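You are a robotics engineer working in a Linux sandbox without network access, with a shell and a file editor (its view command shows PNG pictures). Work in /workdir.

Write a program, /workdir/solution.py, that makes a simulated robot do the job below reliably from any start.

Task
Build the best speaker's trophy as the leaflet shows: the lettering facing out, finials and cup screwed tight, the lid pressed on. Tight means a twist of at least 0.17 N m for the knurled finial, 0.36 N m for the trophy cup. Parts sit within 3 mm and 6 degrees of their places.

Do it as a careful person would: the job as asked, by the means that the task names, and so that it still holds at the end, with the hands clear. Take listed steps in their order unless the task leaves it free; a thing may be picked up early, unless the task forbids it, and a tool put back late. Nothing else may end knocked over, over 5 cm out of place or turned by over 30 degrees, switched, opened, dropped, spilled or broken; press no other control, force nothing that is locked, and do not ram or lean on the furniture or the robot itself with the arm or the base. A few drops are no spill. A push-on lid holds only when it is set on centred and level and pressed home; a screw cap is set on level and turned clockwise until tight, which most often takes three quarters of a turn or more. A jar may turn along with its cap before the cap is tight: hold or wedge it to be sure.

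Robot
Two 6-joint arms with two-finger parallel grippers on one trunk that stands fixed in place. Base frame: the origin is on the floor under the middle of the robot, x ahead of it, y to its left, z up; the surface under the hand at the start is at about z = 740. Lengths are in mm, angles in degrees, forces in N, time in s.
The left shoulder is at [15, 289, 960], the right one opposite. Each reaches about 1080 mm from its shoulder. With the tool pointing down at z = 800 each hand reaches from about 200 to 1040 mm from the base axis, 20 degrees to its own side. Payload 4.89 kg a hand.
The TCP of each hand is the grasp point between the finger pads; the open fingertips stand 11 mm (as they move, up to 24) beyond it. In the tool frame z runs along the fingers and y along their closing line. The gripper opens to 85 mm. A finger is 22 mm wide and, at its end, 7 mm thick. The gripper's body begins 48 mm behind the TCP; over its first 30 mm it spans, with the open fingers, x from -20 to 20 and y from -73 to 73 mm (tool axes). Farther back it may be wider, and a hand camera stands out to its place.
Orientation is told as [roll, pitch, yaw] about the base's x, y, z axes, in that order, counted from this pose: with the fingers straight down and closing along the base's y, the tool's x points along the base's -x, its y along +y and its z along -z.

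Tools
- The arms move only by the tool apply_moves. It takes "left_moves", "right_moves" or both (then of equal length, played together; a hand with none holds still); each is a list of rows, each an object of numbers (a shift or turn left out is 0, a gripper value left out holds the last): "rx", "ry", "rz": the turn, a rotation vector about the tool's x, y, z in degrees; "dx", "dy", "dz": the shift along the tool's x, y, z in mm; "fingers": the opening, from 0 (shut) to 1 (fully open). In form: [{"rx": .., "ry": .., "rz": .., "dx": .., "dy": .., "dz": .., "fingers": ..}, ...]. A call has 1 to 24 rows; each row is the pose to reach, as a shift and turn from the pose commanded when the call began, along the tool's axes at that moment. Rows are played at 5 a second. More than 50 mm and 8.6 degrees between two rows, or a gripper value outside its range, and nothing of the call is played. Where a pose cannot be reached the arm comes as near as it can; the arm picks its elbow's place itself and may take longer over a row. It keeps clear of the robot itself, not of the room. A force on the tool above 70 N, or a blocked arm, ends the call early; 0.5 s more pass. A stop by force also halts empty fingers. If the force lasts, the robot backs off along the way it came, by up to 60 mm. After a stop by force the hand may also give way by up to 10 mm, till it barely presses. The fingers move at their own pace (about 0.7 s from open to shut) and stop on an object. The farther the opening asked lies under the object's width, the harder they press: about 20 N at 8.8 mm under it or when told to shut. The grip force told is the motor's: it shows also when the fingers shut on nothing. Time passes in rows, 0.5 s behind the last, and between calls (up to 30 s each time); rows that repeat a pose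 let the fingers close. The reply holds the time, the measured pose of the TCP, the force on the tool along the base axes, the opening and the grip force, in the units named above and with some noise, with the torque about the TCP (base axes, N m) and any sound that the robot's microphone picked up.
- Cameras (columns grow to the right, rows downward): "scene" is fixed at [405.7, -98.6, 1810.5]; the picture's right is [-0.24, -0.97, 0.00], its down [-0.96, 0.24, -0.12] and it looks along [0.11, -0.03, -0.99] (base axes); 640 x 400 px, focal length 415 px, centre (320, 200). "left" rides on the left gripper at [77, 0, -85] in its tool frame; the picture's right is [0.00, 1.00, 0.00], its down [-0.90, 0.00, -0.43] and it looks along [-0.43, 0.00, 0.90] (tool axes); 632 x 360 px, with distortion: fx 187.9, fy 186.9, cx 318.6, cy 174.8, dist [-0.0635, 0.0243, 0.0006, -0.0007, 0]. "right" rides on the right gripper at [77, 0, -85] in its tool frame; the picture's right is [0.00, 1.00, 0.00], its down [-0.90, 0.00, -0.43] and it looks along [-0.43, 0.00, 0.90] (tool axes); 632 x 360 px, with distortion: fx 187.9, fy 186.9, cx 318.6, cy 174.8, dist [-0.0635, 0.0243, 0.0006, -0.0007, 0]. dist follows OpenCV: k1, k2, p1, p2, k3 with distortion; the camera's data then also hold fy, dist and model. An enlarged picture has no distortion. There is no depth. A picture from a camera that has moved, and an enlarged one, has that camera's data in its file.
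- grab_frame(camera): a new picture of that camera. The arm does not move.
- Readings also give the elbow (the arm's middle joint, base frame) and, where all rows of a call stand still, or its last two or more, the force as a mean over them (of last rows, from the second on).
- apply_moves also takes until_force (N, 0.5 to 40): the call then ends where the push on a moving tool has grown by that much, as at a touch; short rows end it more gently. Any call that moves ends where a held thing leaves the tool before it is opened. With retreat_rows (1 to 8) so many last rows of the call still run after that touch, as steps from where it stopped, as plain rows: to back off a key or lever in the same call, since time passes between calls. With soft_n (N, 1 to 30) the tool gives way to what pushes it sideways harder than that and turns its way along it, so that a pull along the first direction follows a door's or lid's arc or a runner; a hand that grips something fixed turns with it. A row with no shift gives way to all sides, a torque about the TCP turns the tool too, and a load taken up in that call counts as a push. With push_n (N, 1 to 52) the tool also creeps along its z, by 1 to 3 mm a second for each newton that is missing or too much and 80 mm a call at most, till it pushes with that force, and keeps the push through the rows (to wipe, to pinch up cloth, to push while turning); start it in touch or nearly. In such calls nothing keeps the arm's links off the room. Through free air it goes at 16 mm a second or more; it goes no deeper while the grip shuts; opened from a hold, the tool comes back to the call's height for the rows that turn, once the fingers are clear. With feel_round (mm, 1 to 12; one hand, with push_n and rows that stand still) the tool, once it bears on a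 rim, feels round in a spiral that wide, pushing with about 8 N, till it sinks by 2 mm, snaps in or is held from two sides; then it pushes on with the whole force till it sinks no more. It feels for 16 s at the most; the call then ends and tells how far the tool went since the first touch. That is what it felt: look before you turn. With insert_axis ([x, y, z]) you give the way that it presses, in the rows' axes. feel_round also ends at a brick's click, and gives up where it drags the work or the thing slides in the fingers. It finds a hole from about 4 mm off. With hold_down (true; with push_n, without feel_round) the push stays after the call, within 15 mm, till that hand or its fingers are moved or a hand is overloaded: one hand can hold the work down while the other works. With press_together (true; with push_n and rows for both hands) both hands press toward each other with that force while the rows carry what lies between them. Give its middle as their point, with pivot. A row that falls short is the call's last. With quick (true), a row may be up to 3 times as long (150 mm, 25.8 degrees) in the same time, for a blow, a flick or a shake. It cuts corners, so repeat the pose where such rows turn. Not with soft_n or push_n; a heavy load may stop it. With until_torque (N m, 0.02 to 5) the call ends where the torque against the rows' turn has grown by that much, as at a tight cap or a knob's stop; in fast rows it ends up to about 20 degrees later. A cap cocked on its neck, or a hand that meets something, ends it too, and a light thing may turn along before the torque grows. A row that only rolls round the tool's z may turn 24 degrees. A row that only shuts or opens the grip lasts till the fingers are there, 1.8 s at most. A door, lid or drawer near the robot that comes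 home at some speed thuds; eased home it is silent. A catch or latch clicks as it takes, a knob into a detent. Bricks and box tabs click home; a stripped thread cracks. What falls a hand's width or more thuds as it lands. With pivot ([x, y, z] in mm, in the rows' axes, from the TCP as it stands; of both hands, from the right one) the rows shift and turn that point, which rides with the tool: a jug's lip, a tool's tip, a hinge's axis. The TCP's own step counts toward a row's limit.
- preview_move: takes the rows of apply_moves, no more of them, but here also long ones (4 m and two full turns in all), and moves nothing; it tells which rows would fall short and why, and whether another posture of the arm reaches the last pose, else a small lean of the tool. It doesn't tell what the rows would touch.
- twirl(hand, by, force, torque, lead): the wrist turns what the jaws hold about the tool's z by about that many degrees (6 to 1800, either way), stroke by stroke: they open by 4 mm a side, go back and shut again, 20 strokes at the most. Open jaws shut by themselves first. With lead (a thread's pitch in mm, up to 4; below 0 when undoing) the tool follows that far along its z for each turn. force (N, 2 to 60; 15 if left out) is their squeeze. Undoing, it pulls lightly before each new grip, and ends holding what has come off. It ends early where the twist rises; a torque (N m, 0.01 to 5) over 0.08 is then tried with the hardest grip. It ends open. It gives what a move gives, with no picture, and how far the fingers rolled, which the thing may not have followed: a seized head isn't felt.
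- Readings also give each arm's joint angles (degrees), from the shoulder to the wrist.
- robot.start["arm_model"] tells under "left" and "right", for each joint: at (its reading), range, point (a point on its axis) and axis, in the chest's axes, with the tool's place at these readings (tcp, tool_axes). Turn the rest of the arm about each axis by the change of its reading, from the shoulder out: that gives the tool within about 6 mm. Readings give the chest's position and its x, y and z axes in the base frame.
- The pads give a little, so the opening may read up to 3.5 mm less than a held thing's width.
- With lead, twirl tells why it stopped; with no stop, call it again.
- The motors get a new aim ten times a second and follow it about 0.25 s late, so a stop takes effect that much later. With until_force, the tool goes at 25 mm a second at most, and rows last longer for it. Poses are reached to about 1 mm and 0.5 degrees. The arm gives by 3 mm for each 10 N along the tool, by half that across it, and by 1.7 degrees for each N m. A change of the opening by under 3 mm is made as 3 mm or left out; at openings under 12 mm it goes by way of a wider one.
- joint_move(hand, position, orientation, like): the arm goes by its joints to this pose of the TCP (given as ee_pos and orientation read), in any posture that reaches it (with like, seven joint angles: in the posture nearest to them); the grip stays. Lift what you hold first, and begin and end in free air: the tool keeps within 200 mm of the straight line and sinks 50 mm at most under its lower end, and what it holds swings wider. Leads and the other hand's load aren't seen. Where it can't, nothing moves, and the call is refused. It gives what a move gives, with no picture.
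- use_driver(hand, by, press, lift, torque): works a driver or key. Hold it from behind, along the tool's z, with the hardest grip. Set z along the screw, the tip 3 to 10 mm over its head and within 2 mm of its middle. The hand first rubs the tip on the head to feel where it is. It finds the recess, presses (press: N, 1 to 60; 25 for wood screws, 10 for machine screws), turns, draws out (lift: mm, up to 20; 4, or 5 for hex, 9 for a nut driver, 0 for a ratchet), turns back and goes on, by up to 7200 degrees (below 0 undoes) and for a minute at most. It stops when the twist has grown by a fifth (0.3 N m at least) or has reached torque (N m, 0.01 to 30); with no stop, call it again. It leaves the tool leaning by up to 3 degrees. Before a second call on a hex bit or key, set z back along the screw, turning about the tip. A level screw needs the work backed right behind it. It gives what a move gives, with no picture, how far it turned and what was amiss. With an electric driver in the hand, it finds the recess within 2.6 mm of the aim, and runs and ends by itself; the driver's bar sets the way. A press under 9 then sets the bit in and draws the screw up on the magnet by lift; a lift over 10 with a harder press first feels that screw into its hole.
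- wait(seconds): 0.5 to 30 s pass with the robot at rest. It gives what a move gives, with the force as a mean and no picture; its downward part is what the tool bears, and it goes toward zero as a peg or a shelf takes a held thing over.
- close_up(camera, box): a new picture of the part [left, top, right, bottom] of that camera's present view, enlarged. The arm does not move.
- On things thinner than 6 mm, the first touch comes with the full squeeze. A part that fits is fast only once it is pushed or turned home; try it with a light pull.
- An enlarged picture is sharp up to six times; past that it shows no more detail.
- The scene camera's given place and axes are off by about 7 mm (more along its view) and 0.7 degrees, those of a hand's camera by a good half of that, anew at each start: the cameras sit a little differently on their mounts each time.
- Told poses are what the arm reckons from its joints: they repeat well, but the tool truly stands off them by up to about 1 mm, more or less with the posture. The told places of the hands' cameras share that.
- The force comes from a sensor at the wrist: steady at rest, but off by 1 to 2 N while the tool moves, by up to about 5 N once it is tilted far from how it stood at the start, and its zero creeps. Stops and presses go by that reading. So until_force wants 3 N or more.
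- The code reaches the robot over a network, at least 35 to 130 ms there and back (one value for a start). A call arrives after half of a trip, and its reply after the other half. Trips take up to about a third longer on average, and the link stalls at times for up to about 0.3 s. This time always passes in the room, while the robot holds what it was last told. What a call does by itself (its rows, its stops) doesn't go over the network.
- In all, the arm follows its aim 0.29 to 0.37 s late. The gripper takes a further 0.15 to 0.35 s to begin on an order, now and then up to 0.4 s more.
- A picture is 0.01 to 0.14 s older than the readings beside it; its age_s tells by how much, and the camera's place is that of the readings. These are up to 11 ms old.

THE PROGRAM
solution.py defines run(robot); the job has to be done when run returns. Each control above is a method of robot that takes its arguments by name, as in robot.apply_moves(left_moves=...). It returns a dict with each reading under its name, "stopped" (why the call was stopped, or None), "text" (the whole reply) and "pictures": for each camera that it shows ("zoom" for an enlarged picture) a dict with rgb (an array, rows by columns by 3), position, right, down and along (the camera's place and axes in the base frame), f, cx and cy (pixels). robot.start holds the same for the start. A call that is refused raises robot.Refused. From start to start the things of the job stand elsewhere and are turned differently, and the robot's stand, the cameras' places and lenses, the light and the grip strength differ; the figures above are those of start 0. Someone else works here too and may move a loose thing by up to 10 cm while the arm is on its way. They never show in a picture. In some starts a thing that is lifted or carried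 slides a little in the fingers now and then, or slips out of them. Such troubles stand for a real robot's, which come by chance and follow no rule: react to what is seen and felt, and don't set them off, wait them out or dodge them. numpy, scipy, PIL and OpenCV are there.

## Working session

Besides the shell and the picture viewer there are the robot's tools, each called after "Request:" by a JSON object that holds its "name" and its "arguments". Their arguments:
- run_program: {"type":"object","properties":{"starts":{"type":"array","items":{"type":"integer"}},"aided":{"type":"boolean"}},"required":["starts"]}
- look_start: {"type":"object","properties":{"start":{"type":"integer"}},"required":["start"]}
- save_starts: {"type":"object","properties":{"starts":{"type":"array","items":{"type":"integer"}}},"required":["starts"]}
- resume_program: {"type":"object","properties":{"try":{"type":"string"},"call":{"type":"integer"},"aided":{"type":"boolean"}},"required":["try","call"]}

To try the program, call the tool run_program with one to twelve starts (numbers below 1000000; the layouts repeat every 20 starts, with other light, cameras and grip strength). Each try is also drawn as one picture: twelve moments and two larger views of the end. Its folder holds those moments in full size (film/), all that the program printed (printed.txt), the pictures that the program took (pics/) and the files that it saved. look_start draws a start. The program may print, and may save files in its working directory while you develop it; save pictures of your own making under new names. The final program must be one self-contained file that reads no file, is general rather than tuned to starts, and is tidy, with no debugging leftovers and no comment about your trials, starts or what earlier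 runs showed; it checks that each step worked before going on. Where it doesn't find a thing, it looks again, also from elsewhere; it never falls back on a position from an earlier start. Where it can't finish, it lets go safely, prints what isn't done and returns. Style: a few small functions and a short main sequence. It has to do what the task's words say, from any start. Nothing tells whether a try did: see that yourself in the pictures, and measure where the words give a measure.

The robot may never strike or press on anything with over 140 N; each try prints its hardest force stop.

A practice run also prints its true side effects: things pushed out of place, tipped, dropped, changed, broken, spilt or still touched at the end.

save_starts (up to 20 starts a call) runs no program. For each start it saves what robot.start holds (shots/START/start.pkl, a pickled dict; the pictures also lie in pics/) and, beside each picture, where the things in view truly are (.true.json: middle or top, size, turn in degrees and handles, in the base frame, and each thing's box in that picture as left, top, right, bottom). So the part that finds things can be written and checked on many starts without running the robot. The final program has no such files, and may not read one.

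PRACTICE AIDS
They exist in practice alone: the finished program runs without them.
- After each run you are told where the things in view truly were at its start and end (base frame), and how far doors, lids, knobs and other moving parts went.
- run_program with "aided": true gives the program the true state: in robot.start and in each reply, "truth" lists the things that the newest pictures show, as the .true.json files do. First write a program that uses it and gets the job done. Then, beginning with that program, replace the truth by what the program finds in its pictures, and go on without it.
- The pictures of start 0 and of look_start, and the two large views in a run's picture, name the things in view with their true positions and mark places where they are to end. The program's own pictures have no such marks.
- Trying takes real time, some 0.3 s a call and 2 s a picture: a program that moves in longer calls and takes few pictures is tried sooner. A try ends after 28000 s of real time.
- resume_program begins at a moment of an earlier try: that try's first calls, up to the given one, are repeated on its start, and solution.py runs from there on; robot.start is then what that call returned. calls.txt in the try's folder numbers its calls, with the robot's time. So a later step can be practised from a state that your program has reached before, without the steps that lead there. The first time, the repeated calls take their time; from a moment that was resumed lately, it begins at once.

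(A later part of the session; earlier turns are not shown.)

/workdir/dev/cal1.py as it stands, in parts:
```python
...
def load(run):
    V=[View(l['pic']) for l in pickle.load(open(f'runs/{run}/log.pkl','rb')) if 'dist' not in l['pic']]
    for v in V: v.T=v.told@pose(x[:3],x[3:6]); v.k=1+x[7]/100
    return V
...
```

View /workdir/tmp/end036.png

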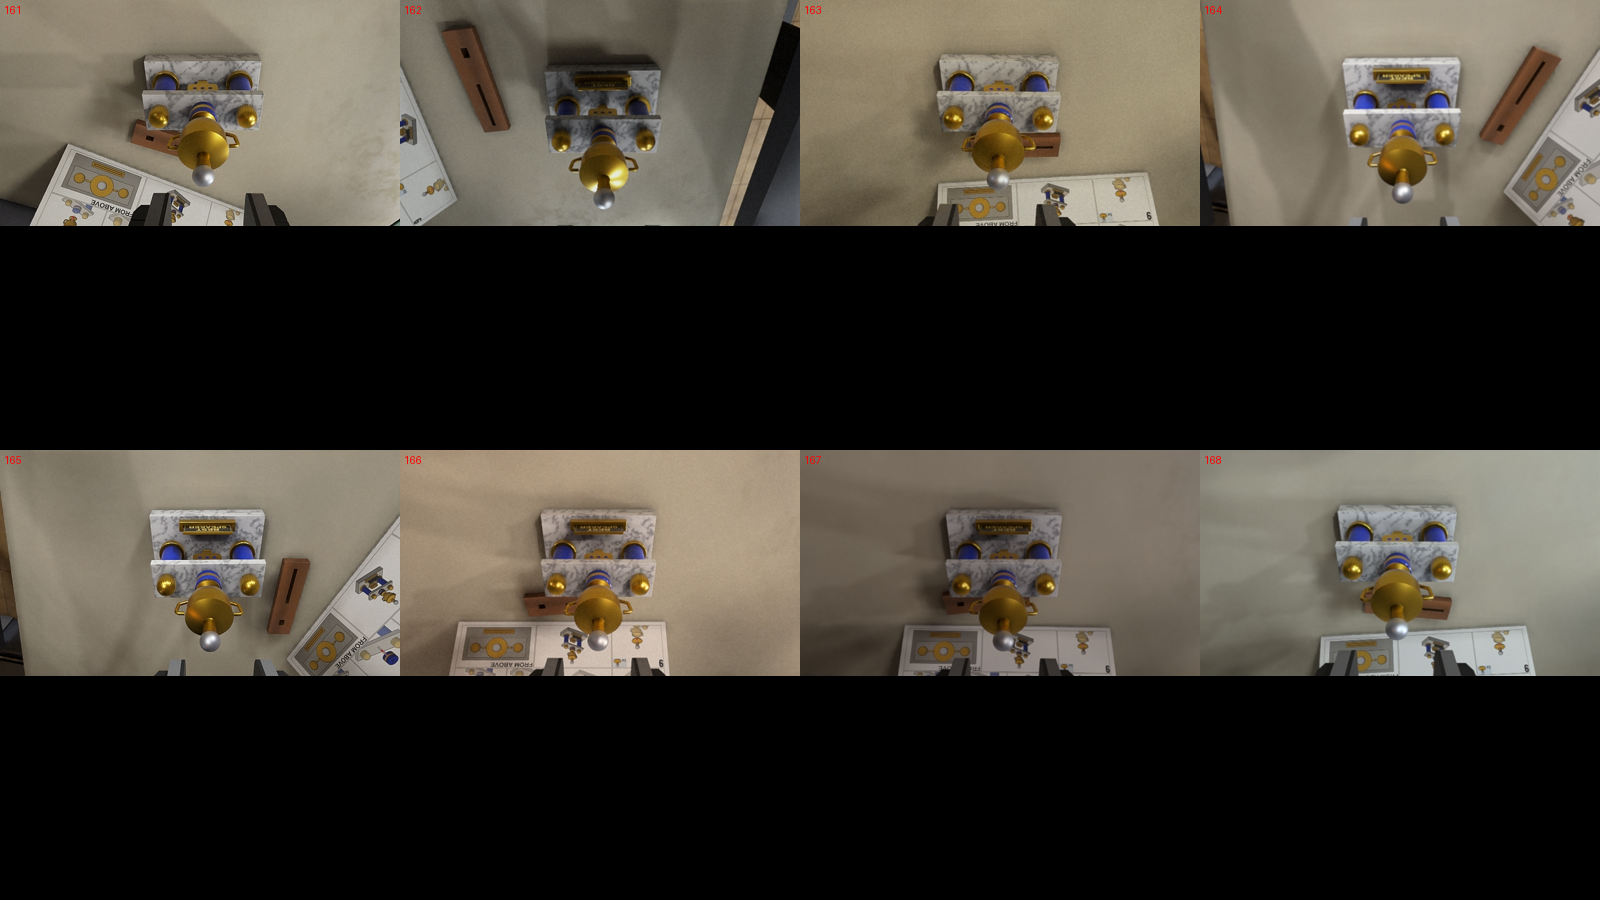

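```bash
cd /workdir; sed -n 935,1012p solution.py; awk '$4=="twirl"{print; exit}' runs/036_start161/calls.txt; sed -n 175,240p runs/036_start161/calls.txt | awk '{printf "%s:%s:%s  ",$1,$2,$4}'; echo; ls runs/036_start161/pics/*.png | xargs -n1 basename | tr '\n' ' '; echo; ls runs/036_start162/pics/*.png | xargs -n1 basename | tr '\n' ' '; echo; cat runs/036_start161/pics/444_zoom.json
```

```text
            if thing.name == name:
                return thing
        raise Trouble(f"no {name} was found")

    def sight(self, thing, reach, view=None, behind=()):
        """Looks at a thing closely and corrects its pose; it has to be seen within reach of where it was."""
        view = view or self.hand.look(thing.middle, 2 * (thing.shape.radius + reach))
        others = [*self.around(thing), *behind]
        T = search([view], thing.shape, thing.T, reach, others=others) if reach else thing.T
        T, score = fit([view], thing.shape, T, ON_TABLE, others)
        if score < SEEN:
            raise Trouble(f"the {thing.name} is not where it was")
        thing.T = T

    def read_face(self, thing):
        """Sights the plate or the bubble by its face, and notes which way round the lettering is."""
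        view = self.look_from(thing, wrapped(heading(thing.T) + 90, 180))
        self.sight(thing, 8, view)
        if thing.name == "plate":
            thing.T = lettered_pose(view, thing.T)

    def look_at_place(self, name, place):
        """The part as it is seen at its place on the trophy, if it is there."""
        thing, square = Thing(name, self.trophy.T @ place), wrapped(heading(self.trophy.T) + 90, 180)
        for yaw in (square, square + 45, square - 45):
            view = self.look_from(thing, yaw)
            self.sight(self.trophy, 10, behind=[(thing.shape, self.trophy.T @ place)])
            thing.T, score = fit([view], thing.shape, self.trophy.T @ place, (1, 0.5, 3, 0.01, 4, 2),
                                 self.around(thing), self.trophy.T)
            if score > SEEN:
                return thing
        return None

    def view_of_load(self):
        T = self.hand.T @ self.load.T
        return self.hand.look(moved(T, self.load.shape.middle) - (0, 0, 8), 1.6 * self.load.shape.radius + 40)

    def has_slid(self):
        """Looks whether the load has slid in the fingers; if so, notes how it sits now."""
        if not self.holds():
            raise Trouble("the part slipped out of the fingers")
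        hand, shape, view = self.hand, self.load.shape, self.view_of_load()
        T, others = hand.T @ self.load.T, self.around(self.load)
        now = slide(view, shape, T, others, spin(heading(hand.T)))
        if now is not T:
            self.load.T = inv(hand.T) @ now
        return now is not T

    # ---- handling

    def holds(self):
        if self.load and self.hand.gap < 0.6 * PARTS[self.load.name].width:
            self.load = None
        return self.load is not None

    def take(self, thing, way):
        """Closes the fingers on the thing, measures how it sits in them and lifts it a little."""
        hand, name, part, grip = self.hand, thing.name, PARTS[thing.name], inv(way[0]) @ way[1]
        self.tried.append(way[1])
        self.travel(raised(way[1], 45 if name in IN_HOLDER else 85 - part.tip), opening(name, grip, 6))
        thing.T = way[0]
        self.sight(thing, 3 if name in IN_HOLDER else 20)
        T = thing.T @ grip
        hand.open_to(opening(name, grip))
        if not hand.move(raised(T, hand.aim[2, 3] - T[2, 3] - 5), raised(T, 4), T, step=(5, 5, 2), until_force=6):
            raise Trouble(f"the hand met something on its way down to the {name}")
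        hand.open_to(0)
        if abs(hand.gap - np.clip(hand.gap, part.width, span(name, grip) + 1)) > min(4, part.width / 3):
            hand.open_to(opening(name, grip))
            raise Trouble(f"the fingers missed the {name}")
        self.things.remove(thing)
        self.load = Thing(name, inv(grip))
        self.load.T[::2, 3] = (inv(hand.T) @ thing.T)[::2, 3]
        T, _ = fit([self.view_of_load()], thing.shape, hand.T @ self.load.T, (1.5, 0.01, 0.01, 0.001, 0.001, 0.001),
                   self.around(self.load), spin(heading(hand.T)))
        self.load.T = inv(hand.T) @ T
        hand.move(raised(hand.aim, 20), step=10)

175:335.0:apply_moves  176:336.9:apply_moves  177:337.0:close_up  178:337.3:close_up  179:339.0:apply_moves  180:340.7:apply_moves  181:345.8:apply_moves  182:347.3:apply_moves  183:349.0:apply_moves  184:349.0:preview_move  185:353.4:apply_moves  186:353.4:close_up  187:353.5:close_up  188:354.5:preview_move  189:358.0:apply_moves  190:358.1:close_up  191:359.8:apply_moves  192:364.7:apply_moves  193:366.4:apply_moves  194:368.1:apply_moves  195:369.8:apply_moves  196:373.7:apply_moves  197:373.8:close_up  198:376.1:apply_moves  199:376.2:close_up  200:378.1:apply_moves  201:378.2:close_up  202:381.3:apply_moves  203:381.4:close_up  204:383.3:apply_moves  205:383.4:close_up  206:385.4:apply_moves  207:385.4:close_up  208:415.4:preview_move  209:419.2:apply_moves  210:419.3:close_up  211:419.3:preview_move  212:422.9:apply_moves  213:422.9:close_up  214:423.0:preview_move  215:426.5:apply_moves  216:426.6:close_up  217:435.1:preview_move  218:440.6:apply_moves  219:440.7:close_up  220:440.8:preview_move  221:444.3:apply_moves  222:444.3:close_up  223:444.4:preview_move  224:447.9:apply_moves  225:448.0:close_up  226:461.7:preview_move  227:465.4:apply_moves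  228:465.5:close_up  229:467.0:apply_moves  230:471.7:apply_moves  231:473.2:apply_moves  232:473.2:close_up  233:474.9:apply_moves  234:475.4:preview_move  235:478.3:apply_moves  236:478.4:close_up  237:478.7:close_up  238:480.2:apply_moves  239:482.1:apply_moves  240:486.4:apply_moves  
000_left.png 000_right.png 000_scene.png 004_zoom.png 007_zoom.png 009_zoom.png 012_zoom.png 014_zoom.png 017_zoom.png 019_zoom.png 022_zoom.png 024_zoom.png 026_zoom.png 029_zoom.png 031_zoom.png 033_zoom.png 037_zoom.png 041_zoom.png 046_zoom.png 052_zoom.png 053_zoom.png 064_zoom.png 065_zoom.png 068_zoom.png 072_zoom.png 077_zoom.png 083_zoom.png 084_zoom.png 093_zoom.png 094_zoom.png 098_zoom.png 103_zoom.png 108_zoom.png 109_zoom.png 119_zoom.png 120_zoom.png 124_zoom.png 128_zoom.png 133_zoom.png 134_zoom.png 144_zoom.png 145_zoom.png 149_zoom.png 153_zoom.png 158_zoom.png 159_zoom.png 169_zoom.png 170_zoom.png 173_zoom.png 178_zoom.png 182_zoom.png 183_zoom.png 193_zoom.png 194_zoom.png 197_zoom.png 202_zoom.png 207_zoom.png 208_zoom.png 217_zoom.png 218_zoom.png 222_zoom.png 229_zoom.png 231_zoom.png 234_zoom.png 236_zoom.png 238_zoom.png 240_zoom.png 244_zoom.png 247_zoom.png 250_zoom.png 254_zoom.png 257_zoom.png 260_zoom.png 264_zoom.png 268_zoom.png 272_zoom.png 273_zoom.png 306_zoom.png 307_zoom.png 310_zoom.png 315_zoom.png 319_zoom.png 320_zoom.png 350_zoom.png 351_zoom.png 354_zoom.png 359_zoom.png 363_zoom.png 364_zoom.png 372_zoom.png 373_zoom.png 376_zoom.png 381_zoom.png 385_zoom.png 386_zoom.png 418_zoom.png 419_zoom.png 422_zoom.png 426_zoom.png 430_zoom.png 431_zoom.png 443_zoom.png 444_zoom.png 
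000_left.png 000_right.png 000_scene.png 004_zoom.png 007_zoom.png 009_zoom.png 012_zoom.png 014_zoom.png 017_zoom.png 019_zoom.png 022_zoom.png 024_zoom.png 026_zoom.png 029_zoom.png 031_zoom.png 033_zoom.png 037_zoom.png 041_zoom.png 046_zoom.png 051_zoom.png 052_zoom.png 057_zoom.png 066_zoom.png 068_zoom.png 071_zoom.png 073_zoom.png 075_zoom.png 078_zoom.png 082_zoom.png 085_zoom.png 089_zoom.png 093_zoom.png 096_zoom.png 099_zoom.png 103_zoom.png 106_zoom.png 111_zoom.png 117_zoom.png 118_zoom.png 129_zoom.png 130_zoom.png 134_zoom.png 137_zoom.png 141_zoom.png 146_zoom.png 147_zoom.png 158_zoom.png 159_zoom.png 164_zoom.png 168_zoom.png 173_zoom.png 174_zoom.png 184_zoom.png 185_zoom.png 188_zoom.png 192_zoom.png 197_zoom.png 198_zoom.png 208_zoom.png 209_zoom.png 212_zoom.png 216_zoom.png 220_zoom.png 221_zoom.png 231_zoom.png 232_zoom.png 235_zoom.png 240_zoom.png 244_zoom.png 245_zoom.png 255_zoom.png 256_zoom.png 259_zoom.png 263_zoom.png 268_zoom.png 269_zoom.png 277_zoom.png 278_zoom.png 281_zoom.png 289_zoom.png 291_zoom.png 293_zoom.png 295_zoom.png 297_zoom.png 299_zoom.png 303_zoom.png 306_zoom.png 309_zoom.png 313_zoom.png 316_zoom.png 319_zoom.png 322_zoom.png 327_zoom.png 331_zoom.png 332_zoom.png 363_zoom.png 364_zoom.png 368_zoom.png 372_zoom.png 376_zoom.png 377_zoom.png 409_zoom.png 410_zoom.png 413_zoom.png 418_zoom.png 422_zoom.png 423_zoom.png 433_zoom.png 434_zoom.png 437_zoom.png 441_zoom.png 446_zoom.png 447_zoom.png 478_zoom.png 479_zoom.png 482_zoom.png 486_zoom.png 490_zoom.png 491_zoom.png 504_zoom.png 505_zoom.png 
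{"position": [368.5, -201.4, 1187.5], "right": [-0.4418, 0.8971, 0.0003], "down": [0.6798, 0.3345, 0.6527], "along": [0.5855, 0.2886, -0.7576], "f": 461.0, "cx": 318.1, "cy": 265.9, "age_s": 0.086}
```

```bash
cd /workdir; python - <<'E'
from PIL import Image, ImageDraw
L=[(161,n) for n in (218,222,229,231,264,268)]+[(162,n) for n in (278,281,289,291,319,322)]
M=Image.new('RGB',(3*520,4*294))
for i,(s,n) in enumerate(L):
    im=Image.open(f'runs/036_start{s}/pics/{n:03d}_zoom.png').convert('RGB'); im.thumbnail((520,294))
    p=((i%3)*520,(i//3)*294); M.paste(im,p); ImageDraw.Draw(M).text((p[0]+4,p[1]+4),f'{s} {n}',fill='red')
M.save('tmp/miss036.png')
E
```

```text
(no output)
```

View /workdir/tmp/miss036.png

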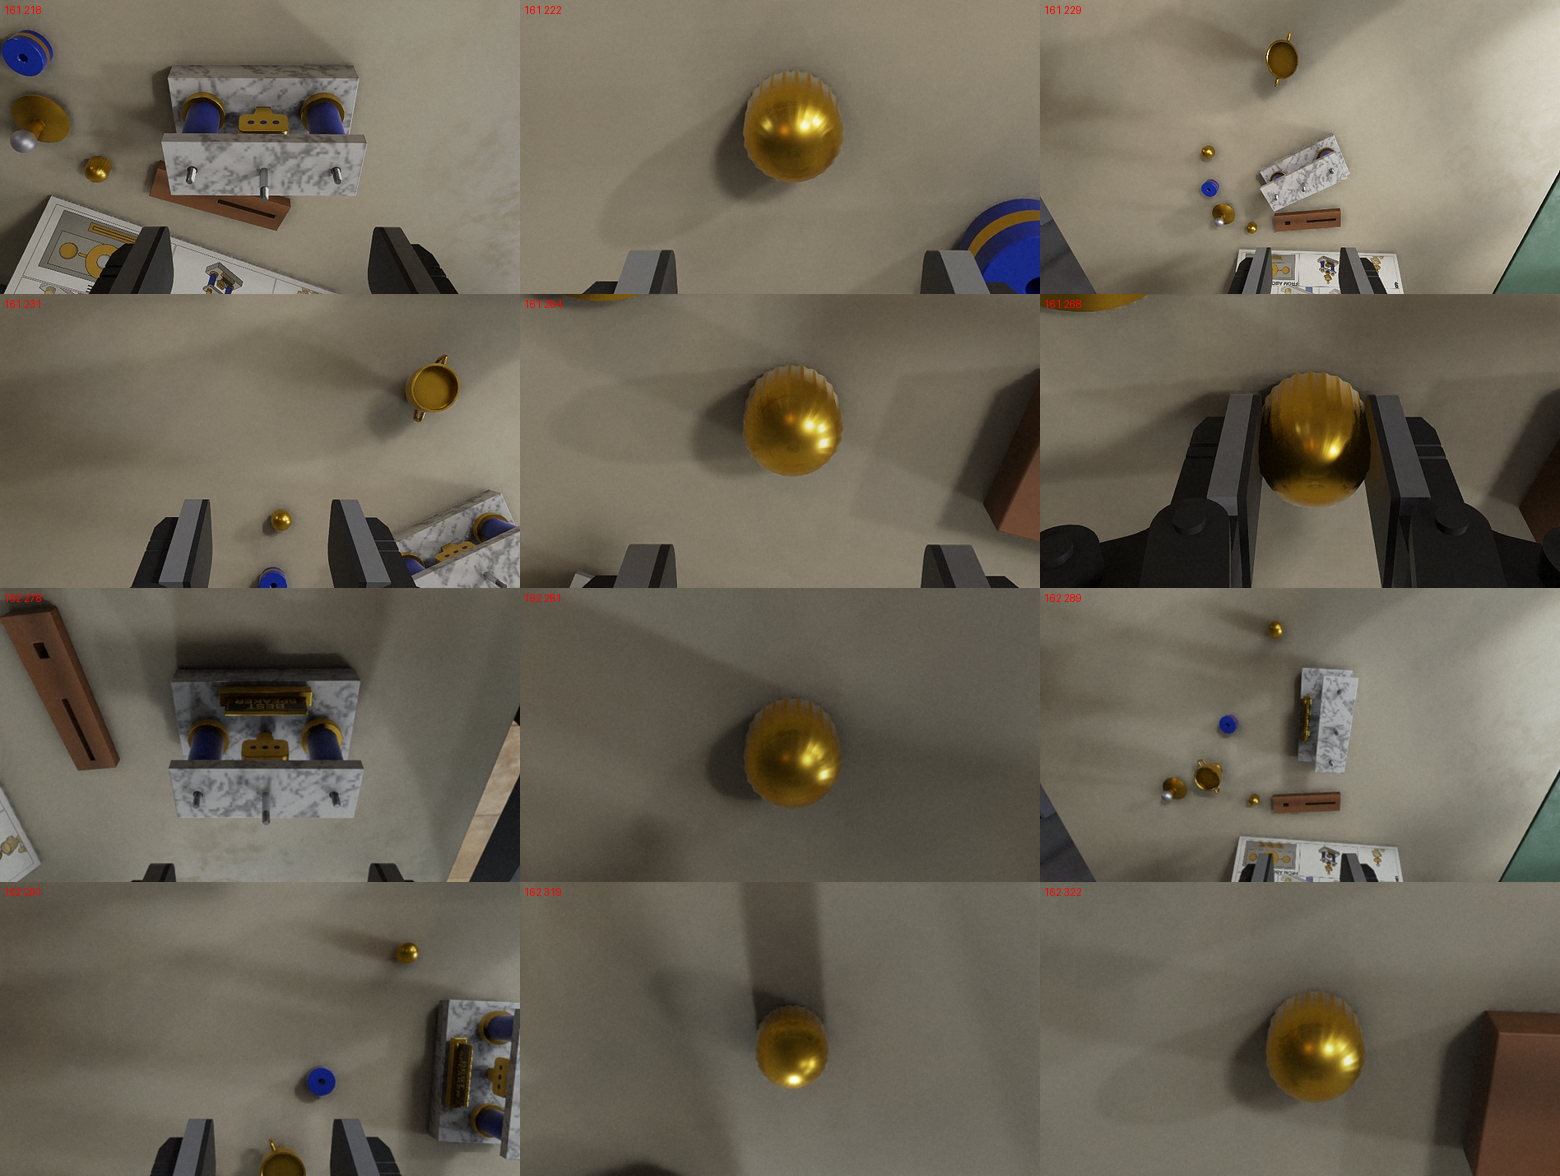

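```bash
cd /workdir; python - <<'E'
import json,numpy as np
def at(s,n,u,v,z=756):
    c=json.load(open(f'runs/036_start{s}/pics/{n:03d}_zoom.json')); k=632/520
    d=np.array(c['along'])+np.array(c['right'])*(u*k-c['cx'])/c['f']+np.array(c['down'])*(v*k-c['cy'])/c['f']
    p=np.array(c['position']); return (p+d*(z-p[2])/d[2]).round()
print('161 before',at(161,222,273,127),'after',at(161,229,167,152))
print('162 before',at(162,281,272,165),'after',at(162,289,236,41))
E
cmp solution.py runs/036_start168/solution.py && echo "solution.py is the version that ran"
```

```text
161 before [ 533. -377.  756.] after [ 508. -313.  756.]
162 before [ 358. -222.  756.] after [ 324. -161.  756.]
solution.py is the version that ran
```

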